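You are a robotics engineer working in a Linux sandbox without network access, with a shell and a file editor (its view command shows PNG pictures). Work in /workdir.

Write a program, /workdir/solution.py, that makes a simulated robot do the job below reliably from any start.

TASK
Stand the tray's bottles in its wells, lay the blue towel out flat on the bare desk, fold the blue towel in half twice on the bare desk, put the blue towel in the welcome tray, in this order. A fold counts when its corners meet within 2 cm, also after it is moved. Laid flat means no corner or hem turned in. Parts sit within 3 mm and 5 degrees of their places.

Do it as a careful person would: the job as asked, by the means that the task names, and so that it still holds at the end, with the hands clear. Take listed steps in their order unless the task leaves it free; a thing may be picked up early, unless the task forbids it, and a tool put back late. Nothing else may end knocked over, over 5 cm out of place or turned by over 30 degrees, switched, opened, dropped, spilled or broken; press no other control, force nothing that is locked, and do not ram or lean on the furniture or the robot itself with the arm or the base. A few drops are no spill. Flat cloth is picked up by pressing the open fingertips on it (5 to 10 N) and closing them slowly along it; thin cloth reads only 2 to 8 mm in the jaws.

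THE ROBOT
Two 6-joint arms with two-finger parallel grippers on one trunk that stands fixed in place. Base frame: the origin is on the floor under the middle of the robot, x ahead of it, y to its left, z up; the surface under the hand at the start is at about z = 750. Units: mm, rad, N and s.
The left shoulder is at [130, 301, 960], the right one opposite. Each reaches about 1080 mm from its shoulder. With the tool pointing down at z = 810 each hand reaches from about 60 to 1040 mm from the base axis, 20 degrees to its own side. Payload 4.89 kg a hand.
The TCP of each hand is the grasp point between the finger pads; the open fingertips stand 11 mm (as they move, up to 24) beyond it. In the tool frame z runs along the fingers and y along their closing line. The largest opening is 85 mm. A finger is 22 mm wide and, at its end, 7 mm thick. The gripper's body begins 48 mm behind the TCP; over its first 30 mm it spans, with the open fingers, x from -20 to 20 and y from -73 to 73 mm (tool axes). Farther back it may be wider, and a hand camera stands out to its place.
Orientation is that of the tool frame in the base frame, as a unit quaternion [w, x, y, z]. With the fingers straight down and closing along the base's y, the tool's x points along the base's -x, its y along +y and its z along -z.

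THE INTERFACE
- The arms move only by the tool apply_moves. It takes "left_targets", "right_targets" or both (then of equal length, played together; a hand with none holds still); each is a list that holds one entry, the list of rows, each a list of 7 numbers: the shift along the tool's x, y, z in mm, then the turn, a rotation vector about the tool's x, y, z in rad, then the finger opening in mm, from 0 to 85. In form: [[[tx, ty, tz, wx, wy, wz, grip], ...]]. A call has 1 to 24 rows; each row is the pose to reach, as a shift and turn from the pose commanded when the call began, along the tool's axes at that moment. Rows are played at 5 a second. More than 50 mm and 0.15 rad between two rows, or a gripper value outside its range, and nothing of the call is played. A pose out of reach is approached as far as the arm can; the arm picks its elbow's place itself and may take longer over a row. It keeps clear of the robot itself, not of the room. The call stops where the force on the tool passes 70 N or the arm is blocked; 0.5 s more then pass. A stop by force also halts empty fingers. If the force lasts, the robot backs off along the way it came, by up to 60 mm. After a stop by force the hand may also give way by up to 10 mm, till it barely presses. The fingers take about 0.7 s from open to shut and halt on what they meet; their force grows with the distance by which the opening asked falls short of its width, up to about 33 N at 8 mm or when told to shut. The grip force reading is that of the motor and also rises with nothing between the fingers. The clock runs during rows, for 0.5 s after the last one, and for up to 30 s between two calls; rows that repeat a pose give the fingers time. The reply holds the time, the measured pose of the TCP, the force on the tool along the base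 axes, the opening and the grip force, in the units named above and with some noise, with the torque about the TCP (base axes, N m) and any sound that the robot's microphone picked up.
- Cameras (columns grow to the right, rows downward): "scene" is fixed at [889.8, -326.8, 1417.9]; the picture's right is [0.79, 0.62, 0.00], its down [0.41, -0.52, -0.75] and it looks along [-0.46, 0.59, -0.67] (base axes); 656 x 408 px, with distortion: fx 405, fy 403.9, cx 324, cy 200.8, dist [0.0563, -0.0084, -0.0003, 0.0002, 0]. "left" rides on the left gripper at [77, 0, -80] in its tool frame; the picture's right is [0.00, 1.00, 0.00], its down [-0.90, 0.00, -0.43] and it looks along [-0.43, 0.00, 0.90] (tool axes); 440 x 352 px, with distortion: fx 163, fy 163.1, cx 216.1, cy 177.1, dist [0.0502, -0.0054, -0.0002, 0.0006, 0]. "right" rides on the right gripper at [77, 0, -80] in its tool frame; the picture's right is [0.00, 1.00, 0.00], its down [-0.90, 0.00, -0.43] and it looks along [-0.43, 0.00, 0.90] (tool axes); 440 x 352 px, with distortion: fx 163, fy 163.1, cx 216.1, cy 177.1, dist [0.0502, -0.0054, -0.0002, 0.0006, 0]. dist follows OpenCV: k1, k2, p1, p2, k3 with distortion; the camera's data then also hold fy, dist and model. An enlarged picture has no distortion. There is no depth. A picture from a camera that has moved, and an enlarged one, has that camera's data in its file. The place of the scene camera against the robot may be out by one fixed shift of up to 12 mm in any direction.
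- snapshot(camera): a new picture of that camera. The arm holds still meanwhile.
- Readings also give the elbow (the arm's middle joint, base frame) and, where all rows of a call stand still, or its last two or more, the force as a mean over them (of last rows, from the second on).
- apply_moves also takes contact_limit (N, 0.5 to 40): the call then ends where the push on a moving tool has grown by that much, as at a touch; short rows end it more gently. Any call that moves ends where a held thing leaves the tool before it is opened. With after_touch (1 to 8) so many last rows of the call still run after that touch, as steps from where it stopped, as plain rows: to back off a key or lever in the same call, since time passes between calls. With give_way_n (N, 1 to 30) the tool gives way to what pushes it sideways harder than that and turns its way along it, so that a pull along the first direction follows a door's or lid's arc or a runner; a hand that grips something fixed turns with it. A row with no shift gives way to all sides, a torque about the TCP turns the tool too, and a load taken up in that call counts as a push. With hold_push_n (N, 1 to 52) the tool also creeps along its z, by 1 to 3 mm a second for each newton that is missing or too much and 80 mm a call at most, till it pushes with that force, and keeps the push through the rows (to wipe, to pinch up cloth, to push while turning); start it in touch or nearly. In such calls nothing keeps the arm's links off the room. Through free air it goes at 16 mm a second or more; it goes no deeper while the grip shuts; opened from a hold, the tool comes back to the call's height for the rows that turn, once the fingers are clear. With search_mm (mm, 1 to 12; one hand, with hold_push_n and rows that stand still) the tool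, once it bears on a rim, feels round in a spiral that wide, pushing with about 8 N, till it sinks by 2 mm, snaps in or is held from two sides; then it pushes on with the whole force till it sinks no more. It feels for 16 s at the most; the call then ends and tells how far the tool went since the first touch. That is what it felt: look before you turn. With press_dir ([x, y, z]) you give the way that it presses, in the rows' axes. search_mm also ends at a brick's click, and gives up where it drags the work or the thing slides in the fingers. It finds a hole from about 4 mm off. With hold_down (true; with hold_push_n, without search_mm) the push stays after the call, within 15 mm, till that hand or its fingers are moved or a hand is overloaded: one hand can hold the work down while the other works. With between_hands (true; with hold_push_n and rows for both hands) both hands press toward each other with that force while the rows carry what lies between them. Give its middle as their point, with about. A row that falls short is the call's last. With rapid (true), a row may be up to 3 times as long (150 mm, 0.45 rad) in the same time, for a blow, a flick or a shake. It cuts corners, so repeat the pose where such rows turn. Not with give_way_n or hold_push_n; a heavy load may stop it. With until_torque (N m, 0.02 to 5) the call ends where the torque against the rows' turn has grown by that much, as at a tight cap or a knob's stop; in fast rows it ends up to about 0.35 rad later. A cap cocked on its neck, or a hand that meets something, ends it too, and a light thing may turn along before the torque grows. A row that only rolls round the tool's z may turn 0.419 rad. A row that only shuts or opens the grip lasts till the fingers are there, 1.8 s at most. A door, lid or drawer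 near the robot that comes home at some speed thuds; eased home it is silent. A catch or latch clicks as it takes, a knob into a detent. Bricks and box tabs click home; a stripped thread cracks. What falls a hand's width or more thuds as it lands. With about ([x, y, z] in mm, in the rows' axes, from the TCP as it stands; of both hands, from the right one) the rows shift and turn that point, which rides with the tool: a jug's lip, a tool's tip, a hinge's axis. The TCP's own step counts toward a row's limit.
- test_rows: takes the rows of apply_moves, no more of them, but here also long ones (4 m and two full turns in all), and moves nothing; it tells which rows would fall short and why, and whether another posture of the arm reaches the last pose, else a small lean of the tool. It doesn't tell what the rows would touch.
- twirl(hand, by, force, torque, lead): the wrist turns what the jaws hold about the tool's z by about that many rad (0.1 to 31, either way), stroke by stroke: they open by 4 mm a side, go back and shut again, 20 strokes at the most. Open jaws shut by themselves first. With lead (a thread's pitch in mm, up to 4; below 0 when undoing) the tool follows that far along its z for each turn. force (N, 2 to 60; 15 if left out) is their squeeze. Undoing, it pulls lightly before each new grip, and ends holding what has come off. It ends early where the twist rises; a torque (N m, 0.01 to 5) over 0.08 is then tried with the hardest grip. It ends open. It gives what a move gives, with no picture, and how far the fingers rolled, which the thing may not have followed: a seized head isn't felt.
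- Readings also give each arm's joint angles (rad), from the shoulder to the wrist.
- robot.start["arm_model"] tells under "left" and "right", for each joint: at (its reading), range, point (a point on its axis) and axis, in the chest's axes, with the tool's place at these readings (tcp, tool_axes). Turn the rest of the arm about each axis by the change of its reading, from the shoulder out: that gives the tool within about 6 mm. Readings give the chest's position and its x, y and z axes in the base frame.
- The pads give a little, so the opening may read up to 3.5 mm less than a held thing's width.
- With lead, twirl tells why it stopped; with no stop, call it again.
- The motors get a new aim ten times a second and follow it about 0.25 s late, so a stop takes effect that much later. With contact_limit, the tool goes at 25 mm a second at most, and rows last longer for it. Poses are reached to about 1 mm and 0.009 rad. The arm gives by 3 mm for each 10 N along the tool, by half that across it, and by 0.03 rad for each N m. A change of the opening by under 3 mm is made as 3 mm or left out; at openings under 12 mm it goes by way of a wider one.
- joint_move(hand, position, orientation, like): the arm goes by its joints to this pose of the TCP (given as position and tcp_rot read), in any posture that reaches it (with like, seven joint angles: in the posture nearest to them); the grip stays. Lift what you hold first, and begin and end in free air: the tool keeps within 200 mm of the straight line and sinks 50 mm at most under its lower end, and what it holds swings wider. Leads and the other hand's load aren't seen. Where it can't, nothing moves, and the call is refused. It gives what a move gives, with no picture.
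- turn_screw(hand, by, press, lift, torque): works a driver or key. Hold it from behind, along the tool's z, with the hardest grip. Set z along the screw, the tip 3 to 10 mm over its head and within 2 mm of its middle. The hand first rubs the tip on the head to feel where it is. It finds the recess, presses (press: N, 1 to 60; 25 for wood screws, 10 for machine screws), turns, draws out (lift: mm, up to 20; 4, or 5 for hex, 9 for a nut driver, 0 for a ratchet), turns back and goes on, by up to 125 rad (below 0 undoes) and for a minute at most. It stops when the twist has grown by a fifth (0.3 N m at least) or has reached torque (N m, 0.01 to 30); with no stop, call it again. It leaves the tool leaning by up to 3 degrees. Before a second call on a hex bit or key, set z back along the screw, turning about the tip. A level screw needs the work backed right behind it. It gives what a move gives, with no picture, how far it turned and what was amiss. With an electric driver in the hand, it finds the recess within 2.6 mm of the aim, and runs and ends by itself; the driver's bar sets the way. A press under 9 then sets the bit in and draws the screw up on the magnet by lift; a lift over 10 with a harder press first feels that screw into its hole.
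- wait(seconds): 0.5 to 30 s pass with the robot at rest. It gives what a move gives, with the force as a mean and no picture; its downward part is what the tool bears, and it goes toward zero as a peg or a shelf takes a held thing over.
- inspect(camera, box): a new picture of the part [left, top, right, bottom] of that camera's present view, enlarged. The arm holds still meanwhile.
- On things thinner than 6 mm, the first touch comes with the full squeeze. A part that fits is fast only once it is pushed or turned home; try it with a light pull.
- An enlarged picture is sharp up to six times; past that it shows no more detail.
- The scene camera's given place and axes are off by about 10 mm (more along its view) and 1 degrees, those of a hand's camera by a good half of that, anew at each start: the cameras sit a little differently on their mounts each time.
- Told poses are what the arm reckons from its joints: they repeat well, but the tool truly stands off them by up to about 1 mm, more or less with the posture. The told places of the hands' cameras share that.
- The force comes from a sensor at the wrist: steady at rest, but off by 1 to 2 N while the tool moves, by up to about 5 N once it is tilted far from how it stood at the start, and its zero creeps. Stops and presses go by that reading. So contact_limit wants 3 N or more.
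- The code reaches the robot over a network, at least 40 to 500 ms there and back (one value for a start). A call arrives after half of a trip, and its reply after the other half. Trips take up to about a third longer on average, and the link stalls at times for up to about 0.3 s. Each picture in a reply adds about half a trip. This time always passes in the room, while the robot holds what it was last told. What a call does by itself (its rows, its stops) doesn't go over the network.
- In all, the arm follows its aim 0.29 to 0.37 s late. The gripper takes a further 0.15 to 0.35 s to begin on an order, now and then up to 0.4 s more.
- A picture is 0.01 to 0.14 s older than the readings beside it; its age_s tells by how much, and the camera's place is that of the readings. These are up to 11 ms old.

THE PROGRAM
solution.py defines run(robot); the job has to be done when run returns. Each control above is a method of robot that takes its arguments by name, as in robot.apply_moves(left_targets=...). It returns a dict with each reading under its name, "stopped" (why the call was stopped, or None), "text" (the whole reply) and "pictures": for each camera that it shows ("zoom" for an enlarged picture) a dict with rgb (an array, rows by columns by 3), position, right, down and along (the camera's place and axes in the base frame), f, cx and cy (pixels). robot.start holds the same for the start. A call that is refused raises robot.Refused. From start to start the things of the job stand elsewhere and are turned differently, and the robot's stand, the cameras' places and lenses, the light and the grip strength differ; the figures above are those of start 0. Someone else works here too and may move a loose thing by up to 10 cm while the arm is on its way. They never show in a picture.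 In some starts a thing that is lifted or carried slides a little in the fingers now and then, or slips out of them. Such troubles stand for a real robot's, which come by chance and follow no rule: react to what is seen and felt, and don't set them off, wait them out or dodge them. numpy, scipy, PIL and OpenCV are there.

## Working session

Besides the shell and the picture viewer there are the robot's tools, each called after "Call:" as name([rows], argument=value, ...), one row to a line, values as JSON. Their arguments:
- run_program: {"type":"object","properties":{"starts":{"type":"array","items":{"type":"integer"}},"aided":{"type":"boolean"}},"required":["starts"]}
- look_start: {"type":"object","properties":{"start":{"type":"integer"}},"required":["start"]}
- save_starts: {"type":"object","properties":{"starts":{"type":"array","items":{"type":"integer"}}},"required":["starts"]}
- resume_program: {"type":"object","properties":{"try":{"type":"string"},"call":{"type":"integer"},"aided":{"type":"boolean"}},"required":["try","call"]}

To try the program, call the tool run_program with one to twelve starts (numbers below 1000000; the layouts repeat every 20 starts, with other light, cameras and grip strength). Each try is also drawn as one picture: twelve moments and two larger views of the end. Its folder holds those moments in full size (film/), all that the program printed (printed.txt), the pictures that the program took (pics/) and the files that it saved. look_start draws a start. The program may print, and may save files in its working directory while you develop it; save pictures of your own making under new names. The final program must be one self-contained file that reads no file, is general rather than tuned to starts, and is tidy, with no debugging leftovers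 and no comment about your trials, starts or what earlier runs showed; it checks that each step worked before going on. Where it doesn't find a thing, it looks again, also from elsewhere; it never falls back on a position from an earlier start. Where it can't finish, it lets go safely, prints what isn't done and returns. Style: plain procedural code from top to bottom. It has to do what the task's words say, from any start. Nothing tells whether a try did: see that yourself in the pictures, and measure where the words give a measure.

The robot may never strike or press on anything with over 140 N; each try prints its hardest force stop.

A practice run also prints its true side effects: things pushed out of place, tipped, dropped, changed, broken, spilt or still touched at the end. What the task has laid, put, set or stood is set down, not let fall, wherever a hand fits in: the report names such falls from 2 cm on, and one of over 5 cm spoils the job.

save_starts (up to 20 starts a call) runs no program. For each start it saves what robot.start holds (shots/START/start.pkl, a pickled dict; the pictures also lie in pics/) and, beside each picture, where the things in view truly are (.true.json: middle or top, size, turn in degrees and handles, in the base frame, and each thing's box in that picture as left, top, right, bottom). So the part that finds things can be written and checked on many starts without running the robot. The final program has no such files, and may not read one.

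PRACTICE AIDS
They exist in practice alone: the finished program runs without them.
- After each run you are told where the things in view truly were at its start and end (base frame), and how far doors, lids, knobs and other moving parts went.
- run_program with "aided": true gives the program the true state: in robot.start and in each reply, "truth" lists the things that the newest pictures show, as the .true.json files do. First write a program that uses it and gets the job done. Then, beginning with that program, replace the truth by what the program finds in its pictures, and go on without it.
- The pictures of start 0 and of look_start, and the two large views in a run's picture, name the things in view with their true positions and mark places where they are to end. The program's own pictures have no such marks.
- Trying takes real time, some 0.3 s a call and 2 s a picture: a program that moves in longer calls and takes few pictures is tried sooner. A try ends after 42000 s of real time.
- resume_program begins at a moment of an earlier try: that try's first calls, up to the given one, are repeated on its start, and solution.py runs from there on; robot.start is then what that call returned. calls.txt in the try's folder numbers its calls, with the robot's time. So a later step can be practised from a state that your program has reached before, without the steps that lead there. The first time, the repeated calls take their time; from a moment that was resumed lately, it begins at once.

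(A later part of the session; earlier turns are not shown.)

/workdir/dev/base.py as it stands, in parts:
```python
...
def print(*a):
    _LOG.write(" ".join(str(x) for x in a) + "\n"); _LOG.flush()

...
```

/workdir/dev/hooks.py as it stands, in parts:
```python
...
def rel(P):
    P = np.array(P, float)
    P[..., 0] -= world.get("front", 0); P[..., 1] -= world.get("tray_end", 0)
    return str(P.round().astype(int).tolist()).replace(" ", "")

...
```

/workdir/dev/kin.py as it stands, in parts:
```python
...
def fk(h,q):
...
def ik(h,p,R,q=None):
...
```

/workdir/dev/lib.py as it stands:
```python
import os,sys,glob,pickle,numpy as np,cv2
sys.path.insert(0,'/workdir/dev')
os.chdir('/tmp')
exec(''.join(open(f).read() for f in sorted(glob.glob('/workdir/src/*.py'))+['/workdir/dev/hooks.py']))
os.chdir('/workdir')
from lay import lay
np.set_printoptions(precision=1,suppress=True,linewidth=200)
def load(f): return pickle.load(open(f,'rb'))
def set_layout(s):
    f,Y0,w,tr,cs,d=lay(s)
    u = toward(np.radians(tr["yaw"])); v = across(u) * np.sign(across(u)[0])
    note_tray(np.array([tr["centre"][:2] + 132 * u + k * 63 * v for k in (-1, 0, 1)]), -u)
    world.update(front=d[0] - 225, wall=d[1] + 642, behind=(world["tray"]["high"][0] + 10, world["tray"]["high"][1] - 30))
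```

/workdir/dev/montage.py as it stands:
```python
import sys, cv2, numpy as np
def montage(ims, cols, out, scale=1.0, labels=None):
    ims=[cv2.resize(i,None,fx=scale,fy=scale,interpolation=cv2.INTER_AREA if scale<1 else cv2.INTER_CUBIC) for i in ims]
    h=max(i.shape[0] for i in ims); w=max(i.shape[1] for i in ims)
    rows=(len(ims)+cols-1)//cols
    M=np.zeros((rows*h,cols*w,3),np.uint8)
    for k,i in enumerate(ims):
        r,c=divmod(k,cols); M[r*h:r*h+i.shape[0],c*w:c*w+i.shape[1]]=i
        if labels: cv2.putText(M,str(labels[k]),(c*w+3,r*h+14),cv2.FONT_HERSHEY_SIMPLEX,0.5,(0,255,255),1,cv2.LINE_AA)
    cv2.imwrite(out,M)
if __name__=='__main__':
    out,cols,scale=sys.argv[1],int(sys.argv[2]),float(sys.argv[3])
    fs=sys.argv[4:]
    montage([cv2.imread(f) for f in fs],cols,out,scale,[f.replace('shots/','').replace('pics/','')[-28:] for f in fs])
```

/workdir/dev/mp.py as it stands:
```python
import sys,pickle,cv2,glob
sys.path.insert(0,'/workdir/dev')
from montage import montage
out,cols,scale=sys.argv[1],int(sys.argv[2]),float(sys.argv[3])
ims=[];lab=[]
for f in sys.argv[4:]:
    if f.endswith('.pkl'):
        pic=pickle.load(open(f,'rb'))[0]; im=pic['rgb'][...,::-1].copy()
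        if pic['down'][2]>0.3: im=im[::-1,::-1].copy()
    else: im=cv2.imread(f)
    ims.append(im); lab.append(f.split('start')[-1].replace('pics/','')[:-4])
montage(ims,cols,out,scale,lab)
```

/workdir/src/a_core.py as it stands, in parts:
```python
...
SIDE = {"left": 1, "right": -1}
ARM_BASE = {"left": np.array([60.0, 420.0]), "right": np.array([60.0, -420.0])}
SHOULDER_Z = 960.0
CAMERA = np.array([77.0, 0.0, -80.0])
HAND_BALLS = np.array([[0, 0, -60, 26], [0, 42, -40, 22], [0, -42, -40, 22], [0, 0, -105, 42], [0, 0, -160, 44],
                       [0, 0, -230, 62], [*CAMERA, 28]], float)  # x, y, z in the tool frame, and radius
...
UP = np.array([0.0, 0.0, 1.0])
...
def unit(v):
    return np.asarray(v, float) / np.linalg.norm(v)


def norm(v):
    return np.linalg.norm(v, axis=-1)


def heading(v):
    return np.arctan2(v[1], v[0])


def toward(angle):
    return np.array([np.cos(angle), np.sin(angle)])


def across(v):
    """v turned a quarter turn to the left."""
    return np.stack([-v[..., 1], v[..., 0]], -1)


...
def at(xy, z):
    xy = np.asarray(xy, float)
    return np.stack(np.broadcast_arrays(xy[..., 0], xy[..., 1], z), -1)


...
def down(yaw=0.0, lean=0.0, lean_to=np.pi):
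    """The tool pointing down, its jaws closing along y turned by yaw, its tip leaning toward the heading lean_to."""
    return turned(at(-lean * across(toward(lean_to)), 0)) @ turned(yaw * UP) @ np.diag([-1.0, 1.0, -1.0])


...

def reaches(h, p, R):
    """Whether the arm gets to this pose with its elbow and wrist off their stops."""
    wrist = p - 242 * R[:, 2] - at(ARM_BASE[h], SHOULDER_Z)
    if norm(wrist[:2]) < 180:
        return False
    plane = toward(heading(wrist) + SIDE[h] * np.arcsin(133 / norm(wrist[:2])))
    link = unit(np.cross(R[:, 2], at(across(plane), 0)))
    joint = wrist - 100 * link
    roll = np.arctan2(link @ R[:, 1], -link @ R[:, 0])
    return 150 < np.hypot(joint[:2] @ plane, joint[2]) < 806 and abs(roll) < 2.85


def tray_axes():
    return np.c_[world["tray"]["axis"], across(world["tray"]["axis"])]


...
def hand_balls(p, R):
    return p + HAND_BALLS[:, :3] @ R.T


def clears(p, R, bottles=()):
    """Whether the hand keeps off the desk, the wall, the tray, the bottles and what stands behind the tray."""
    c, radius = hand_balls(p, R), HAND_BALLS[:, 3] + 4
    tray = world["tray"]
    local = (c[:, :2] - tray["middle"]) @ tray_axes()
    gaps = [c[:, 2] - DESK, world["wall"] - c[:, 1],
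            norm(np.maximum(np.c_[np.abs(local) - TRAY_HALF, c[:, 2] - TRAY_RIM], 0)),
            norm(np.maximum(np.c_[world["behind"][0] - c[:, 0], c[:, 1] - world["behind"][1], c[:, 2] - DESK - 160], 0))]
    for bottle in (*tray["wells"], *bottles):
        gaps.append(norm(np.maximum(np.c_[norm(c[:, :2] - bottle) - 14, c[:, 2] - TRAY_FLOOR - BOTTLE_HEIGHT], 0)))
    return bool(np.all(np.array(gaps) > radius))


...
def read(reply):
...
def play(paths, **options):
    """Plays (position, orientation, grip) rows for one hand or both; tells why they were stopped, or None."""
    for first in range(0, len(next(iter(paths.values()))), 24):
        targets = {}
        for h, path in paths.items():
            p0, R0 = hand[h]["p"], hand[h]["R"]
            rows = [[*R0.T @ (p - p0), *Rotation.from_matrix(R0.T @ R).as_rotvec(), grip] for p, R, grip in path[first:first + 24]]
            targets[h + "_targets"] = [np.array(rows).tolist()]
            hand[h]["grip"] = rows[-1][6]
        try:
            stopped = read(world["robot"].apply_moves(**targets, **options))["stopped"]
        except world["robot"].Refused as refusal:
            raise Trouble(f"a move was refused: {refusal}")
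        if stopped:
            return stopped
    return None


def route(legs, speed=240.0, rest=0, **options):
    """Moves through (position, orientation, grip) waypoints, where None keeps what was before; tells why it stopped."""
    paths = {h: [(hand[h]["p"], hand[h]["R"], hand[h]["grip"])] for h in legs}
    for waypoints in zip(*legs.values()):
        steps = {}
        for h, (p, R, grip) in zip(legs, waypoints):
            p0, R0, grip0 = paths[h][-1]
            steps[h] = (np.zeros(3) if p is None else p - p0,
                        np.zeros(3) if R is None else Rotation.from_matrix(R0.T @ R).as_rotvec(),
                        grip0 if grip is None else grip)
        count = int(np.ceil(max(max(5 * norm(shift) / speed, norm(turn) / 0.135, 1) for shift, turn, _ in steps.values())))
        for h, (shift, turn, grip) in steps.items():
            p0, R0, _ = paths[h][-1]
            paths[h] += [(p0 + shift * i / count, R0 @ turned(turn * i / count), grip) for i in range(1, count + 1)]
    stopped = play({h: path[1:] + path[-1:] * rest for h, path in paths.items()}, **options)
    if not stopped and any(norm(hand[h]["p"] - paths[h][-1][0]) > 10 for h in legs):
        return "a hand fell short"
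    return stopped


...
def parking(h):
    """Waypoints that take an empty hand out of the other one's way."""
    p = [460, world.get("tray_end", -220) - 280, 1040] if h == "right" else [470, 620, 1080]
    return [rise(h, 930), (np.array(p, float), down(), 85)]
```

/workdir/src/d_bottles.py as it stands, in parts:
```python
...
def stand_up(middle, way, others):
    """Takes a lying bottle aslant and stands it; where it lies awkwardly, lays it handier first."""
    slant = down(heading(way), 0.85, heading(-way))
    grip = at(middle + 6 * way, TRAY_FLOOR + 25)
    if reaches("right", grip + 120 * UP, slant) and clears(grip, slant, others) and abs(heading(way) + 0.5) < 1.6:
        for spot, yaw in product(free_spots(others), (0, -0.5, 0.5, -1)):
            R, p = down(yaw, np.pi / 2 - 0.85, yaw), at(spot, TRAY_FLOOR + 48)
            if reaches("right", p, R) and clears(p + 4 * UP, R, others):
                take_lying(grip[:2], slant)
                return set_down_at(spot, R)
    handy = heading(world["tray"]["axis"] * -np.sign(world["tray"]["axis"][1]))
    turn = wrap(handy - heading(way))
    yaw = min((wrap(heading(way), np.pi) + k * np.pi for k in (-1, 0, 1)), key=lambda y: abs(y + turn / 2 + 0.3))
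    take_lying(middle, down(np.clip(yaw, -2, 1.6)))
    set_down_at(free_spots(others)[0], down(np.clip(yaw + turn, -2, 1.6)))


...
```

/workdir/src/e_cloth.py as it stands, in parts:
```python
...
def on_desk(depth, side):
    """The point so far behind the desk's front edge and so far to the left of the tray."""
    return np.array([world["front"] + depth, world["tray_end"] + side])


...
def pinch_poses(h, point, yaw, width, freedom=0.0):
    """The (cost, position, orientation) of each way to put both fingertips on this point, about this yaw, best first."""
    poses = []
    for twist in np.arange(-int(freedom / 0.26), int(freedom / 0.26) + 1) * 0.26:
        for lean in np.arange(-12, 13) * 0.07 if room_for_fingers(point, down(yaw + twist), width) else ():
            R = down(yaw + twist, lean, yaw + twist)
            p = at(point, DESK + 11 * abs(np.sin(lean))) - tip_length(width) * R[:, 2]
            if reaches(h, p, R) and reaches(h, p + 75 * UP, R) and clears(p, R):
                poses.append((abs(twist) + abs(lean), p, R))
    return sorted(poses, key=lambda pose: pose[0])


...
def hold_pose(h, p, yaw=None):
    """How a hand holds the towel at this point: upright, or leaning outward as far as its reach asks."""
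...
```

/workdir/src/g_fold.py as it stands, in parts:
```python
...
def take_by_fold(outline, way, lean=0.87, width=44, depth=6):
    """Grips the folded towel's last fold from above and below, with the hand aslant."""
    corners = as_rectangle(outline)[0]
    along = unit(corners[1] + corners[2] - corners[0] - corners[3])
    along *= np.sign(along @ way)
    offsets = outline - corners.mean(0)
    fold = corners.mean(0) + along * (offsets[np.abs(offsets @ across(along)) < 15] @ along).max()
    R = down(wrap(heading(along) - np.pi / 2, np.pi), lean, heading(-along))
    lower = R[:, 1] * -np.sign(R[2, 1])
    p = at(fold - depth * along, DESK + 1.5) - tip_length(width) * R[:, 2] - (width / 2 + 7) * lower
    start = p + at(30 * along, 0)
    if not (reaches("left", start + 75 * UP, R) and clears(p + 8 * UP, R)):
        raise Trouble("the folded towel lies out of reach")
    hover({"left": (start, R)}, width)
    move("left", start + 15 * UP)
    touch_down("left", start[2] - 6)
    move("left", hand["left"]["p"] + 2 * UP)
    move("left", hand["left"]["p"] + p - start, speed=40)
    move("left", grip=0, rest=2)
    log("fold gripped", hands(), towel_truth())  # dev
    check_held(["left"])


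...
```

```bash
cd /workdir; ls runs/018_start6 | head -80 | tr '\n' ' '; ls runs/018_start6/film; cat dev/kin.py; cat dev/lay.py; grep -n "blocked" runs/018_start6/calls.txt | head -3; sed -n 1,5p runs/018_start6/calls.txt
```

```text
003_r.pkl 005_r.pkl 007_r.pkl 009_r.pkl 011_r.pkl 013_r.pkl 016_l.pkl 018_l.pkl 020_l.pkl 022_l.pkl 024_l.pkl 027_r.pkl 030_l.pkl 033_r.pkl 035_r.pkl 037_r.pkl 041_r.pkl 050_r.pkl 052_r.pkl 054_r.pkl 058_r.pkl 067_r.pkl 069_r.pkl 071_r.pkl 075_r.pkl 084_r.pkl 087_l.pkl 089_l.pkl 098_l.pkl 100_l.pkl 112_l.pkl 114_l.pkl 126_l.pkl 128_l.pkl 144_l.pkl 146_l.pkl 165_l.pkl 167_l.pkl 180_l.pkl 182_l.pkl 200_l.pkl 202_l.pkl 220_l.pkl 222_l.pkl 240_l.pkl 242_l.pkl 260_l.pkl 262_l.pkl 280_l.pkl 282_l.pkl 300_l.pkl 302_l.pkl 318_l.pkl 320_l.pkl 336_l.pkl 338_l.pkl 356_l.pkl 358_l.pkl calls.txt film film.png log.txt pics printed.txt solution.py 00_0s.png
01_37s.png
02_63s.png
03_102s.png
04_148s.png
05_190s.png
06_276s.png
07_344s.png
08_472s.png
09_656s.png
10_729s.png
11_842s.png
import pickle, numpy as np
from scipy.spatial.transform import Rotation as Rot
M = pickle.load(open('/workdir/shots/0/start.pkl','rb'))['arm_model']
IDX=[0,1,3,4,5,6]
def fk(h,q):
    m=M[h]; R=np.eye(3); t=np.zeros(3); pts=[]; axs=[]
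    for k,i in enumerate(IDX):
        p=np.array(m['point'][i]); a=np.array(m['axis'][i]); a=a/np.linalg.norm(a)
        pts.append(R@p+t+[0,0,960]); axs.append(R@a)
        Ri=Rot.from_rotvec(a*(q[k]-m['at'][i])).as_matrix()
        t=t+R@(p-Ri@p); R=R@Ri
    T=np.array(m['tool_axes']).T
    return R@np.array(m['tcp'])+t+[0,0,960], R@T, np.array(pts), np.array(axs)
def home(h): return np.array([M[h]['at'][i] for i in IDX])
def ik(h,p,R,q=None):
    q=home(h) if q is None else q.copy()
    lo,hi=np.array([M[h]['range'][i] for i in IDX]).T
    for it in range(300):
        P,Q,pts,axs=fk(h,q)
        e=np.r_[(p-P)/300,Rot.from_matrix(R@Q.T).as_rotvec()]
        if np.linalg.norm(e)<1e-4: break
        J=np.c_[np.cross(axs,P-pts)/300,axs].T
        dq=J.T@np.linalg.solve(J@J.T+1e-3*np.eye(6),e)
        q=np.clip(q+dq*min(1,0.2/np.abs(dq).max()),lo,hi)
    return q,np.linalg.norm(e[:3])*300,np.linalg.norm(e[3:])
def rot(v): return Rot.from_rotvec(v).as_matrix()
DOWN=np.diag([-1.,1,-1])
def aim(az,tilt,roll=0): return rot([0,0,az])@rot([0,-tilt,0])@DOWN@rot([0,0,roll])
if __name__=='__main__':
    np.set_printoptions(precision=2,suppress=True)
    for z in (775,900,1100,1230):
      for daz in (0,30):
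        out=[]
        for tilt in (0,15,25,35,45,60,80):
            best=0
            for r in range(700,1120,10):
                a=np.radians(55); p=np.array([60+r*np.cos(a),-420+r*np.sin(a),z])
                q,e,er=ik('right',p,aim(a+np.radians(daz),np.radians(tilt)))
                if e<0.5 and er<0.01 and q[2]>0.25: best=r; bq=q
            pts=fk('right',bq)[2]
            out.append(f"{tilt}:{best}(w1z {pts[3][2]:.0f})")
        print(z,daz,*out)
import json,numpy as np
def lay(s):
    T=json.load(open(f'/workdir/shots/{s}/pics/000_scene.true.json'))['things']
    for c in ('left','right'): T+=json.load(open(f'/workdir/shots/{s}/pics/000_{c}.true.json'))['things']
    d=[t for t in T if t['name']=='bare desk'][0]['top']; tr=[t for t in T if t['name']=='welcome tray' and 'centre' in t][0]
    a=np.radians(tr['yaw']); u=np.array([np.cos(a),np.sin(a)]); v=np.array([-u[1],u[0]])
    cs=np.array([np.array(tr['centre'][:2])+i*165*u+j*105*v for i in(-1,1) for j in(-1,1)])
    return d[0]-213,cs[:,1].max(),d[1]+630,tr,cs,d
if __name__=='__main__':
  for s in range(20):
    f,Y0,w,tr,cs,d=lay(s)
    r=lambda x,y:int(np.hypot(f+x-60,Y0+y+420))
    print(s,f,int(Y0),'room',int(w-Y0),'trayx',int(cs[:,0].min()-f),int(cs[:,0].max()-f),'boxend',int(d[1]-244+160-Y0),'NR',r(30,35),'FR',r(295,35),'midR',r(190,35),'NM',r(30,195),'NL',r(30,375), 'cable y',int(d[1]+110-Y0))
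1 1.5 s apply_moves
2 3.1 s apply_moves
3 3.2 s inspect
4 5.1 s apply_moves
5 5.2 s inspect
```

View /workdir/runs/018_start6/film/11_842s.png

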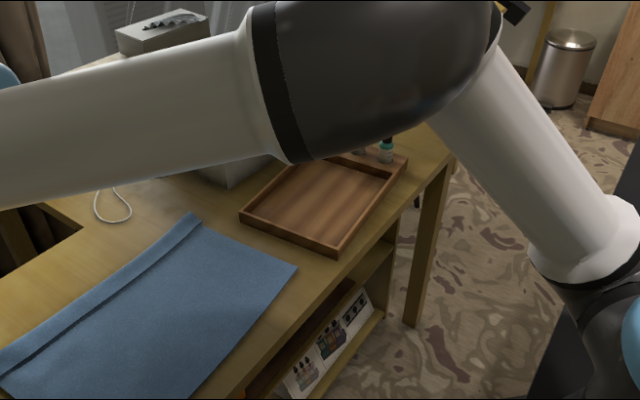

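```bash
cd /workdir; python3 dev/lay.py; python3 - <<'E'
import pickle,numpy as np
np.set_printoptions(precision=2,suppress=True)
M = pickle.load(open('/workdir/shots/0/start.pkl','rb'))['arm_model']
for k,v in M['right'].items(): print(k,v)
pic,tr,hand,world=pickle.load(open('runs/018_start6/356_l.pkl','rb'))
print(world['front'],world['tray_end'],world['tray'])
for t in tr: print({k:v for k,v in t.items() if k in('name','centre','size','top','yaw')})
E
```

```text
0 452.0 274 room 649 trayx 23 256 boxend -64 NR 843 FR 1002 midR 933 NM 984 NL 1150 cable y 129
1 352.0 381 room 542 trayx 28 261 boxend -171 NR 896 FR 1022 midR 965 NM 1047 NL 1220 cable y 22
2 502.0 273 room 650 trayx 7 234 boxend -63 NR 867 FR 1036 midR 964 NM 1005 NL 1167 cable y 130
3 502.0 173 room 650 trayx 28 261 boxend -63 NR 786 FR 968 midR 891 NM 919 NL 1077 cable y 130
4 452.0 219 room 654 trayx 15 230 boxend -59 NR 795 FR 962 midR 891 NM 935 NL 1099 cable y 134
5 452.0 270 room 653 trayx 20 241 boxend -60 NR 839 FR 999 midR 930 NM 980 NL 1146 cable y 133
6 502.0 323 room 650 trayx 5 248 boxend -63 NR 910 FR 1071 midR 1002 NM 1050 NL 1213 cable y 130
7 452.0 321 room 652 trayx 24 239 boxend -61 NR 884 FR 1037 midR 970 NM 1027 NL 1193 cable y 132
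8 452.0 170 room 653 trayx 24 245 boxend -60 NR 754 FR 929 midR 854 NM 891 NL 1053 cable y 133
9 502.0 277 room 646 trayx 13 250 boxend -67 NR 871 FR 1039 midR 967 NM 1009 NL 1171 cable y 126
10 502.0 208 room 565 trayx 22 255 boxend -148 NR 814 FR 991 midR 916 NM 949 NL 1109 cable y 45
11 352.0 103 room 670 trayx 28 261 boxend -43 NR 645 FR 810 midR 738 NM 787 NL 954 cable y 150
12 452.0 270 room 653 trayx 8 223 boxend -60 NR 839 FR 999 midR 930 NM 981 NL 1146 cable y 133
13 402.0 205 room 669 trayx 10 220 boxend -45 NR 757 FR 917 midR 847 NM 900 NL 1066 cable y 149
14 452.0 219 room 654 trayx 41 268 boxend -59 NR 795 FR 962 midR 890 NM 934 NL 1098 cable y 134
15 402.0 240 room 583 trayx 36 263 boxend -130 NR 788 FR 942 midR 875 NM 932 NL 1100 cable y 63
16 502.0 172 room 651 trayx 14 235 boxend -62 NR 785 FR 967 midR 890 NM 918 NL 1076 cable y 131
17 452.0 330 room 593 trayx 11 244 boxend -120 NR 892 FR 1043 midR 977 NM 1035 NL 1202 cable y 73
18 402.0 164 room 659 trayx 42 269 boxend -54 NR 722 FR 888 midR 816 NM 863 NL 1028 cable y 139
19 402.0 322 room 651 trayx 16 243 boxend -62 NR 861 FR 1004 midR 941 NM 1008 NL 1177 cable y 131
at [0.48206, 0.35605, 0.0, 1.3816, 1.73992, 1.56957, 0.48293]
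range [[-2.96706, 2.96706], [-1.65806, 1.95477], [0.0, 0.0], [0.03491, 2.86234], [-1.15192, 4.76475], [-2.96706, 2.96706], [-3.05433, 3.05433]]
point [[60.0, -420.0, 0.0], [-4.0, -297.7, 0.0], [-4.0, -297.7, 0.0], [188.1, -345.1, 398.3], [530.6, -165.9, 333.2], [471.7, -53.4, 333.2], [560.4, -6.8, 233.4]]
axis [[0.0, 0.0, 1.0], [-0.4636, 0.8861, 0.0], [0.0, 0.0, 0.0], [-0.4636, 0.8861, 0.0], [0.4636, -0.8861, 0.0], [-0.8861, -0.4636, -0.0022], [0.0014, 0.0021, -1.0]]
slides [False, False, False, False, False, False, False]
tcp [560.6, -6.5, 91.4]
tool_axes [[-1.0, 0.0008, -0.0014], [0.0008, 1.0, 0.0021], [0.0014, 0.0021, -1.0]]
493.174806952678 322.90780299058133 {'wells': array([[578.51,  10.77],
       [641.42,  17.65],
       [704.71,  23.03]]), 'axis': array([-0.1,  1. ]), 'middle': array([628.79, 148.53]), 'low': array([508.34, -25.84]), 'high': array([749.24, 322.91])}
{'name': 'welcome tray', 'centre': [629.0, 147.0, 764.0], 'size': [330.0, 210.0, 28.0], 'yaw': -84.0}
{'name': 'mouthwash bottle', 'centre': [579.0, 10.0, 798.0], 'size': [30.0, 30.0, 84.0], 'yaw': -77.0}
{'name': 'mouthwash bottle', 'centre': [642.0, 16.0, 798.0], 'size': [30.0, 30.0, 84.0], 'yaw': -77.0}
{'name': 'mouthwash bottle', 'centre': [706.0, 23.0, 798.0], 'size': [30.0, 30.0, 84.0], 'yaw': -91.0}
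{'name': 'blue towel', 'centre': [678.0, 559.0, 754.0]}
{'name': 'bare desk', 'top': [715.0, 344.0, 750.0], 'size': [1260.0, 426.0], 'yaw': -90.0}
{'name': 'welcome tray', 'top': [625.0, 180.0, 756.0], 'size': [248.0, 194.0], 'yaw': -84.0}
```

```bash
cd /workdir; python3 - <<'E'
exec(open('/workdir/dev/lib.py').read())
import kin
pic,tr,hd,w=load('runs/018_start6/356_l.pkl'); world.update(w)
for X,z in ((205,825),(240,810),(270,798),(280,790)):
    p,R,_=hold_pose('right',at(on_desk(X,45),z))
    q,e,er=kin.ik('right',p,R)
    pts=kin.fk('right',q)[2]
    print(X,z,'lean',np.degrees(np.arccos(-R[2,2])).round(),q.round(2),e.round(1))
    print('   ',rel(pts[1:]))
print(rel(world['tray']['wells']))
E
ls start0/pics; python3 dev/mp.py arm6 2 1.0 runs/018_start6/film/06_276s.png runs/018_start6/film/07_344s.png runs/018_start6/film/00_0s.png runs/018_start6/film/09_656s.png
```

```text
205 825 lean 32.0 [0.7 1.3 0.5 2.4 1.5 2.3] 0.0
    [[-526,-641,960],[-134,-461,1070],[148,-205,980],[62,-111,980],[158,-13,946]]
240 810 lean 43.0 [0.7 1.4 0.5 2.6 1.5 2.3] 0.0
    [[-523,-638,960],[-122,-466,1045],[160,-225,919],[77,-128,919],[177,-29,914]]
270 798 lean 54.0 [0.7 1.5 0.5 2.9 1.4 2.3] 0.0
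    [[-521,-636,960],[-110,-469,996],[174,-237,858],[94,-139,858],[193,-41,881]]
280 790 lean 54.0 [0.7 1.5 0.3 2.8 1.4 2.3] 0.0
    [[-520,-636,960],[-107,-470,973],[182,-237,850],[102,-138,850],[202,-41,873]]
[[85,-312],[148,-305],[212,-300]]
000_left.json
000_left.png
000_right.json
000_right.png
000_scene.json
000_scene.pngTraceback (most recent call last):
  File "/workdir/dev/mp.py", line 12, in <module>
    montage(ims,cols,out,scale,lab)
    ~~~~~~~^^^^^^^^^^^^^^^^^^^^^^^^
  File "/workdir/dev/montage.py", line 10, in montage
    cv2.imwrite(out,M)
    ~~~~~~~~~~~^^^^^^^
cv2.error: OpenCV(4.12.0) /io/opencv/modules/imgcodecs/src/loadsave.cpp:1051: error: (-2:Unspecified error) could not find a writer for the specified extension in function 'imwrite_'
```

```bash
cd /workdir; grep -n "^def " dev/e[1-6].py | cut -c1-120; cat dev/r_mid.py; ls runs | tr '\n' ' '; cat dev/mp.py; nproc; free -g | head -2; python3 -c "import mujoco" 2>&1
```

```text
dev/e1.py:1:def run(robot):
dev/e2.py:1:def run(robot):
dev/e3.py:1:def wrap(a):
dev/e3.py:4:def inward(P, k, r=45):
dev/e3.py:12:def lpinch(P, k, depth=28, g=45):
dev/e3.py:18:def two_lay(front, yr):
dev/e3.py:33:def run(robot):
dev/e4.py:1:def hang_info(tag):
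dev/e4.py:6:def shake():
dev/e4.py:13:def run(robot):
dev/e5.py:2:def W(X, Y, z):
dev/e5.py:5:def rel(P):
dev/e5.py:10:def tinfo(tag):
dev/e5.py:15:def show(tag):
dev/e5.py:19:def keep(name, pic):
dev/e5.py:24:def right_pose(p, along_x=True):
dev/e5.py:36:def survey(tag):
dev/e5.py:43:def left_yaw(d):
dev/e5.py:47:def pinch2(targets, g=36, force=7):
dev/e5.py:59:def low_ray(pic):
dev/e5.py:67:def cross_rays(rays):
dev/e5.py:71:def hang():
dev/e5.py:84:def tip_of(P, direction):
dev/e5.py:88:def stretch(yr, lo, hi, z):
dev/e5.py:98:def drag_in(path):
dev/e5.py:103:def park_right():
dev/e5.py:106:def lay_flat():
dev/e5.py:115:def unfold():
dev/e5.py:166:def quad(P):
dev/e5.py:169:def pinch_near(NR, NL):
dev/e5.py:173:def let_go():
dev/e5.py:176:def fold1(P):
dev/e5.py:196:def fold2(P, g):
dev/e5.py:212:def run(robot):
dev/e6.py:2:def keep(name, pic):
dev/e6.py:9:def view(h, target, yaw, pitch, dist, name, half=75):
dev/e6.py:16:def run(robot):

def run(robot):
    setup(robot)
    pic, P = survey()
    NR, NL, FL, FR = true_corners()[[np.argmax(true_corners()[:, :2] @ d) for d in ([-1, -1], [-1, 1], [1, 1], [1, -1])], :2]
    r, l = (NR + FR) / 2, (NL + FL) / 2
    u = unit(l - r)
    pinch(pair_poses(r + 18 * u, l - 18 * u, 36), 36)
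    ys = {h: hand[h]["p"][1] for h in HANDS}
    w = norm(l - r) - 36
    ys["left"] = ys["right"] + w
    carry({h: [at(hand[h]["p"], 960)] for h in HANDS})
    scene("up")
    carry({h: [np.array([world["front"] + X, ys[h], z]) for X, z in ((-33, 960), (-33, 835), (130, 815), (215, 790))] for h in HANDS})
    scene("laid")
    let_go(HANDS, 36, [15, 0, 45])
    pic, P = survey()
    NR, NL, FL, FR = quad(P)
    c = true_corners()[:, :2]
    mid = (P[:, 0].min() + P[:, 0].max()) / 2, c[:, 1].mean()
    pinch({"left": pinch_poses("left", np.array(mid), 0, 64)[0][1:]}, 64)
    move("left", at(hand["left"]["p"], 1010), speed=120)
    scene("up2")
    y = hand["left"]["p"][1]
    carry({"left": [np.array([world["front"] + X, y, z]) for X, z in ((-33, 1010), (-33, 835), (170, 820), (265, 795))]})
    scene("laid2")
    let_go(["left"], 50, [15, 0, 45])
    pic, P = survey()
002_start0 003_start0 004_start0 004_start2 004_start3 004_start4 005_start0 005_start13 005_start15 005_start3 005_start4 005_start8 006_start0 006_start13 006_start15 006_start3 006_start4 006_start8 007_start13 007_start4 008_start0 008_start1 008_start11 008_start13 008_start15 008_start18 008_start3 008_start4 008_start6 008_start8 009_start1 009_start10 009_start11 009_start17 009_start18 009_start2 009_start6 009_start7 010_start1 010_start17 010_start6 011_start17 012_start17 013_start17 014_start6 015_start1 015_start10 015_start11 015_start17 015_start18 015_start2 016_start8 017_start3 018_start0 018_start11 018_start17 018_start6 import sys,pickle,cv2,glob
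sys.path.insert(0,'/workdir/dev')
from montage import montage
out,cols,scale=sys.argv[1],int(sys.argv[2]),float(sys.argv[3])
ims=[];lab=[]
for f in sys.argv[4:]:
    if f.endswith('.pkl'):
        pic=pickle.load(open(f,'rb'))[0]; im=pic['rgb'][...,::-1].copy()
        if pic['down'][2]>0.3: im=im[::-1,::-1].copy()
    else: im=cv2.imread(f)
    ims.append(im); lab.append(f.split('start')[-1].replace('pics/','')[:-4])
montage(ims,cols,out,scale,lab)
2
               total        used        free      shared  buff/cache   available
Mem:               3           0           3           0           0           3
```

```bash
cd /workdir; for d in runs/016* runs/017*; do echo "## $d"; cut -c1-200 $d/log.txt; done; ls runs/018_start0/*_l.pkl | tail -8; ls runs/018_start11/*_l.pkl | tail -8
```

```text
## runs/016_start8
170 survey 114 open 0.99 top 760 [[58,416,753],[79,18,755],[371,33,753],[354,422,758]]
187 pinch l[205,401,780]o=4.1 r[223,45,780]o=4.1
190 up l[205,401,960]o=4.1 r[223,45,960]o=4.1 open 0.12 top 951 [[202,423,803],[229,30,806],[246,28,806],[217,420,803]]
197 laid l[215,402,790]o=4.1 r[216,45,790]o=4.1 open 0.48 top 780 [[83,423,758],[91,27,761],[100,24,753],[87,421,753]]
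207 survey 58 open 0.49 top 781 [[84,423,758],[91,27,761],[99,24,753],[88,421,753]]
216 pinch l[151,223,784]o=9.2 r[20,-279,1040]o=85.3
219 up2 l[152,224,1011]o=9.2 r[20,-279,1040]o=85.3 open 0.08 top 1015 [[78,228,822],[87,204,820],[101,219,810],[94,226,812]]
228 laid2 l[266,225,795]o=8.9 r[20,-279,1040]o=85.3 open 0.24 top 799 [[95,156,763],[112,160,753],[98,173,757],[96,165,761]]
234 survey 32 open 0.27 top 782 [[95,155,763],[112,160,753],[98,173,757],[96,165,761]]
## runs/017_start3
282 survey 119 open 0.99 top 757 [[68,426,753],[82,27,754],[376,41,753],[364,431,753]]
304 pinch l[214,411,782]o=5.1 r[227,49,780]o=4.0
306 up l[214,410,960]o=5.1 r[226,49,960]o=4.0 open 0.13 top 948 [[219,430,802],[229,34,801],[252,33,805],[227,428,801]]
313 laid l[215,407,790]o=5.1 r[214,48,791]o=4.0 open 0.49 top 778 [[83,426,758],[90,30,760],[99,26,753],[88,423,753]]
324 survey 60 open 0.49 top 781 [[83,426,758],[89,30,760],[99,26,753],[88,423,753]]
333 pinch l[151,225,784]o=9.6 r[-31,-279,1040]o=84.8
336 up2 l[150,225,1010]o=9.1 r[-31,-279,1040]o=84.8 open 0.1 top 1014 [[48,244,827],[85,211,818],[92,229,804],[70,235,809]]
344 laid2 l[264,226,796]o=8.8 r[-31,-279,1041]o=84.8 open 0.26 top 796 [[97,133,756],[112,150,753],[94,162,756],[91,148,757]]
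351 survey 34 open 0.27 top 791 [[97,133,756],[111,150,753],[94,162,756],[91,148,757]]
runs/018_start0/219_l.pkl
runs/018_start0/221_l.pkl
runs/018_start0/237_l.pkl
runs/018_start0/239_l.pkl
runs/018_start0/254_l.pkl
runs/018_start0/256_l.pkl
runs/018_start0/267_l.pkl
runs/018_start0/269_l.pkl
runs/018_start11/196_l.pkl
runs/018_start11/198_l.pkl
runs/018_start11/214_l.pkl
runs/018_start11/216_l.pkl
runs/018_start11/231_l.pkl
runs/018_start11/233_l.pkl
runs/018_start11/244_l.pkl
runs/018_start11/246_l.pkl
```

```bash
cd /workdir; sed -n 166,235p dev/e5.py; python3 dev/mp.py view/f18.png 3 0.6 runs/018_start0/{237,254,267}_l.pkl runs/018_start11/{214,231,244}_l.pkl; grep -h -A3 "fold" runs/00[678]*/log.txt | cut -c1-200 | head -60
```

```text
def quad(P):
    return [P[np.argmax(P @ d)] for d in ([-1, -1], [-1, 1], [1, 1], [1, -1])]   # NR NL FL FR

def pinch_near(NR, NL):
    ql, qr = np.r_[NL + [24, -15], 775], np.r_[NR + [24, 15], 775]
    return pinch2({"left": (ql, LX), "right": (qr, right_pose(qr))}, 36)

def let_go():
    route({h: [(None, None, 36)] for h in HANDS if S[h]["grip"] < 1}, hold=3)

def fold1(P):
    NR, NL, FL, FR = quad(P)
    pinch_near(NR, NL)
    pl, pr = S["left"]["p"].copy(), S["right"]["p"].copy()
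    back = FR[0] - S["front"] - 200
    route({"left": [(pl + [-back, 0, 15], None, None)], "right": [(pr + [-back, 0, 15], None, None)]}, speed=100)
    keep("pulled", snap("left")); tinfo("pulled")
    oc = corners(); far = oc[np.argsort(oc[:, 0])[2:]]; far = far[np.argsort(far[:, 1])]
    a = {h: S[h]["p"].copy() for h in HANDS}
    b = {"left": np.r_[far[1, :2] + [-30, -15], 785], "right": np.r_[far[0, :2] + [-30, 15], 785]}
    legs = {}
    for h in HANDS:
        pts = [a[h] + (b[h] - a[h]) * f + [0, 0, z] for f, z in ((0.2, 65), (0.5, 105), (0.8, 55), (1, 0))]
        legs[h] = [(p, right_pose(p, False) if h == "right" else None, None) for p in pts]
    route(legs, speed=110); show("fold1")
    keep("f1hold", snap("left")); tinfo("f1hold")
    let_go()
    route({h: [(S[h]["p"] + [8, 0, 50], None, None)] for h in HANDS}, speed=80)
    park_right()

def fold2(P, g):
    NR, NL, FL, FR = quad(P)
    a, b = (NL + FL) / 2, (NR + FR) / 2
    u = unit(b - a)
    pinch2({"left": (a + (g / 2 + 8) * u, down(left_yaw(u)))}, g)
    p0 = S["left"]["p"].copy()
    p1 = np.r_[b - (g / 2 + 14) * u, 792]
    pts = [p0 + (p1 - p0) * f + [0, 0, z] for f, z in ((0.15, 70), (0.5, 140))]
    route({"left": [(p, None, None) for p in pts]}, speed=110)
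    keep("f2top", snap("scene")); tinfo("f2top")
    pts = [p0 + (p1 - p0) * f + [0, 0, z] for f, z in ((0.85, 55), (1, 0))]
    route({"left": [(p, None, None) for p in pts]}, speed=110); show("fold2")
    keep("f2hold", snap("left")); tinfo("f2hold")
    let_go()
    go("left", S["left"]["p"] + np.r_[8 * u, 50], speed=80)

def run(robot):
    init(robot)
    desk = truth("bare desk")[0]["top"]
    tr = [t for t in truth("welcome tray") if "centre" in t][0]
    a = np.radians(tr["yaw"])
    S["front"], S["Y0"] = desk[0] - 213, tr["centre"][1] + 165 * abs(np.sin(a)) + 105 * abs(np.cos(a))
    go("right", W(60, -260, 1020), down(0), 85)
    unfold()
    for k in range(3):
        P, a = survey("flat")
        if truth("blue towel")[0]["lies_open"] > 0.96 and k > 0:
            break
        if k == 2 or a < 60000:
            return
        NR, NL, FL, FR = quad(P)
        print("  quad", rel([NR, NL, FL, FR]))
        if min(NR[0], NL[0]) < S["front"] - 5:
            print("overhang")
        pinch_near(NR, NL)
        lay_flat()
    fold1(P)
    P, a = survey("half")
    fold2(P, 44 if int(tr["centre"][0]) % 2 else 64)
    P, a = survey("quarter")
[fold1] t=308.2  |l [142, 422, 786] o=3.5 F=[-1.4 -0.5  3.7] |r [153, 54, 785] o=4.5 F=[-0.8  0.6  1.8]
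  f1hold: open 0.5 top 774.0 oc [[140, 437, 759], [141, 49, 758], [187, 41, 753], [175, 439, 753]]
 survey half area 57387
  half: open 0.49 top 778.0 oc [[119, 439, 776], [127, 50, 772], [173, 40, 753], [163, 437, 753]]
--
[fold2] t=339.5  |l [99, 74, 795] o=7.7 F=[-0.5  3.3  6.3] |r [60, -260, 1019] o=85.1 F=[-0.5  0.4 -0.4]
  f2hold: open 0.23 top 797.0 oc [[170, 102, 796], [191, 53, 753], [174, 41, 753], [166, 106, 776]]
 survey quarter area 26830
  quarter: open 0.23 top 797.0 oc [[177, 99, 797], [189, 56, 753], [172, 45, 753], [172, 104, 776]]
--
[fold1] t=187.3  |l [170, 326, 787] o=3.3 F=[-1.3 -1.5  3.6] |r [185, 61, 787] o=3.5 F=[-1.7  1.8  3.5]
  f1hold: open 0.49 top 780.0 oc [[151, 354, 768], [211, 343, 753], [223, 47, 753], [173, 59, 757]]
 survey half area 53750
  half: open 0.49 top 776.0 oc [[132, 355, 765], [200, 343, 753], [210, 48, 753], [159, 61, 771]]
--
[fold2] t=214.4  |l [122, 82, 795] o=7.3 F=[-0.6  3.4  8.3] |r [59, -259, 1020] o=85.1 F=[ 0.  -0.4  0.4]
  f2hold: open 0.2 top 809.0 oc [[128, 114, 790], [195, 136, 792], [212, 62, 753], [166, 75, 760]]
 survey quarter area 23279
  quarter: open 0.21 top 818.0 oc [[131, 111, 802], [207, 138, 793], [213, 74, 753], [166, 87, 763]]
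--
[fold1] t=191.5  |l [133, 414, 786] o=4.3 F=[-0.5  0.1  1.8] |r [159, 47, 787] o=4.3 F=[-1.5  0.6  4. ]
  f1hold: open 0.49 top 775.0 oc [[132, 428, 759], [145, 36, 761], [194, 32, 753], [167, 428, 758]]
 survey half area 57285
  half: open 0.5 top 768.0 oc [[160, 432, 765], [197, 41, 753], [180, 33, 753], [156, 428, 753]]
--
[fold2] t=223.1  |l [115, 73, 793] o=4.9 F=[0.6 0.7 0.5] |r [60, -259, 1020] o=85.3 F=[ 0.2 -0.1  0.4]
  f2hold: open 0.28 top 796.0 oc [[165, 118, 796], [199, 51, 753], [183, 42, 753], [137, 230, 764]]
 survey quarter area 31762
  quarter: open 0.29 top 803.0 oc [[189, 84, 799], [197, 51, 753], [181, 43, 753], [138, 231, 765]]
```

View /workdir/view/f18.png

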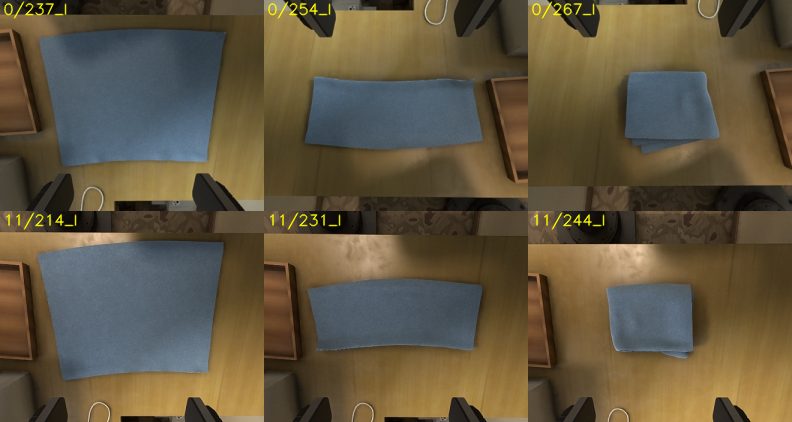

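```bash
cd /workdir; cp -r src dev/src_018; python3 - <<'E'
import re
def sub(f,a,b):
    s=open(f).read(); assert s.count(a)==1,(f,a,s.count(a)); open(f,'w').write(s.replace(a,b))
f='src/a_core.py'
s=open(f).read()
i,j=s.index('def reaches('),s.index('def tray_axes')
s=s[:i]+'''def arm_points(h, p, R):
    """Points along the forearm and the wrist at this pose; None unless the arm gets there with its joints off their stops."""
    base = at(ARM_BASE[h], SHOULDER_Z)
    wrist = p - 242 * R[:, 2] - base
    if norm(wrist[:2]) < 180:
        return None
    plane = toward(heading(wrist) + SIDE[h] * np.arcsin(133 / norm(wrist[:2])))
    link = unit(np.cross(R[:, 2], at(across(plane), 0)))
    joint = wrist - 100 * link
    end = at(plane * (joint[:2] @ plane), joint[2])
    if not 150 < norm(end) < 806 or abs(np.arctan2(link @ R[:, 1], -link @ R[:, 0])) > 2.85:
        return None
    pitch = np.arctan2(end[2], end[:2] @ plane) + np.arccos((UPPER_ARM ** 2 + end @ end - FOREARM ** 2) / (2 * UPPER_ARM * norm(end)))
    elbow = UPPER_ARM * at(np.cos(pitch) * plane, np.sin(pitch))
    return base + np.r_[np.linspace(elbow, end, 12), [(end + joint) / 2, joint]]


def reaches(h, p, R):
    return arm_points(h, p, R) is not None


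'''+s[j:]
open(f,'w').write(s)
sub(f,'SHOULDER_Z = 960.0\n','SHOULDER_Z, UPPER_ARM, FOREARM, ARM_RADIUS = 960.0, 425.0, 392.0, 56.0\n')
sub(f,'''def clears(p, R, bottles=()):
    """Whether the hand keeps off the desk, the wall, the tray, the bottles and what stands behind the tray."""
    c, radius = hand_balls(p, R), HAND_BALLS[:, 3] + 4
''','''def fits(h, p, R, bottles=()):
    """Whether the arm gets to this pose, and keeps off the desk, the wall, the tray, the bottles and what is behind the tray."""
    arm = arm_points(h, p, R)
    if arm is None:
        return False
    c, radius = np.r_[hand_balls(p, R), arm], np.r_[HAND_BALLS[:, 3], np.full(len(arm), ARM_RADIUS)] + 4
''')
sub(f,'''        if stopped:
            return stopped
    return None


def route''','''        if stopped:
            return stopped
        if not options and any(norm(hand[h]["p"] - path[:first + 24][-1][0]) > 10 for h, path in paths.items()):
            return "a hand fell short"
    return None


def route''')
sub(f,'''    stopped = play({h: path[1:] + path[-1:] * rest for h, path in paths.items()}, **options)
    if not stopped and any(norm(hand[h]["p"] - paths[h][-1][0]) > 10 for h in legs):
        return "a hand fell short"
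    return stopped
''','''    return play({h: path[1:] + path[-1:] * rest for h, path in paths.items()}, **options)
''')
sub(f,'''[460, world.get("tray_end", -220) - 280, 1040] if''','''[460, -480, 1040] if''')
f='src/d_bottles.py'
sub(f,'''reaches("right", grip + 120 * UP, slant) and clears(grip, slant, others)''','''reaches("right", grip + 120 * UP, slant) and fits("right", grip, slant, others)''')
sub(f,'''reaches("right", p, R) and clears(p + 4 * UP, R, others)''','''fits("right", p + 4 * UP, R, others)''')
f='src/e_cloth.py'
sub(f,'''if reaches(h, p, R) and reaches(h, p + 75 * UP, R) and clears(p, R):''','''if fits(h, p, R) and reaches(h, p + 75 * UP, R):''')
sub('src/g_fold.py','clears(p + 8 * UP, R)','fits("left", p + 8 * UP, R)')
E
python3 - <<'E'
exec(open('/workdir/dev/lib.py').read())
def hp(h,tip,yaw):
    outward = unit(tip[:2] - ARM_BASE[h])
    for lean in np.arange(0.15,1.5,0.05):
        R=down(yaw,lean,heading(outward)); p=tip-24*R[:,2]
        if reaches(h,p+at(6*outward,0),R): return p,R,lean
    return None
for s in range(20):
    set_layout(s); out=[]
    for z in (1020,766,785):
        best=None
        for X in range(100,420,5):
            r=hp('right',at(on_desk(X,35),z),-np.pi/2)
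            if r and fits('right',r[0],r[1]): best=(X,round(np.degrees(r[2])))
        out.append(best)
    mid=max([X for X in range(100,300,5) if pinch_poses('right',on_desk(X,38),-np.pi/2,36)],default=None)
    print(s,out,'midpinch',mid)
E
```

```text
0 [(415, 57), (275, 17), (275, 17)] midpinch 235
1 [(415, 63), (270, 23), (270, 23)] midpinch 230
2 [(385, 72), (250, 23), (250, 23)] midpinch 210
3 [(415, 49), (290, 11), (290, 11)] midpinch 250
4 [(415, 43), (300, 11), (295, 11)] midpinch 260
5 [(415, 57), (260, 14), (260, 14)] midpinch 225
6 [(335, 69), (260, 34), (280, 40)] midpinch 210
7 [(385, 66), (255, 23), (255, 23)] midpinch 215
8 [(415, 34), (345, 11), (345, 11)] midpinch 295
9 [(380, 69), (270, 26), (270, 26)] midpinch 225
10 [(415, 57), (280, 17), (280, 17)] midpinch 235
11 [(415, 11), (415, 9), (415, 9)] midpinch 295
12 [(415, 57), (245, 11), (245, 11)] midpinch 210
13 [(415, 32), (365, 11), (360, 11)] midpinch 295
14 [(415, 43), (300, 11), (300, 11)] midpinch 260
15 [(415, 37), (330, 11), (325, 11)] midpinch 285
16 [(415, 49), (295, 11), (290, 11)] midpinch 250
17 [(380, 72), (260, 26), (260, 26)] midpinch 170
18 [(415, 26), (400, 11), (400, 11)] midpinch 295
19 [(415, 57), (255, 17), (255, 17)] midpinch 220
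```

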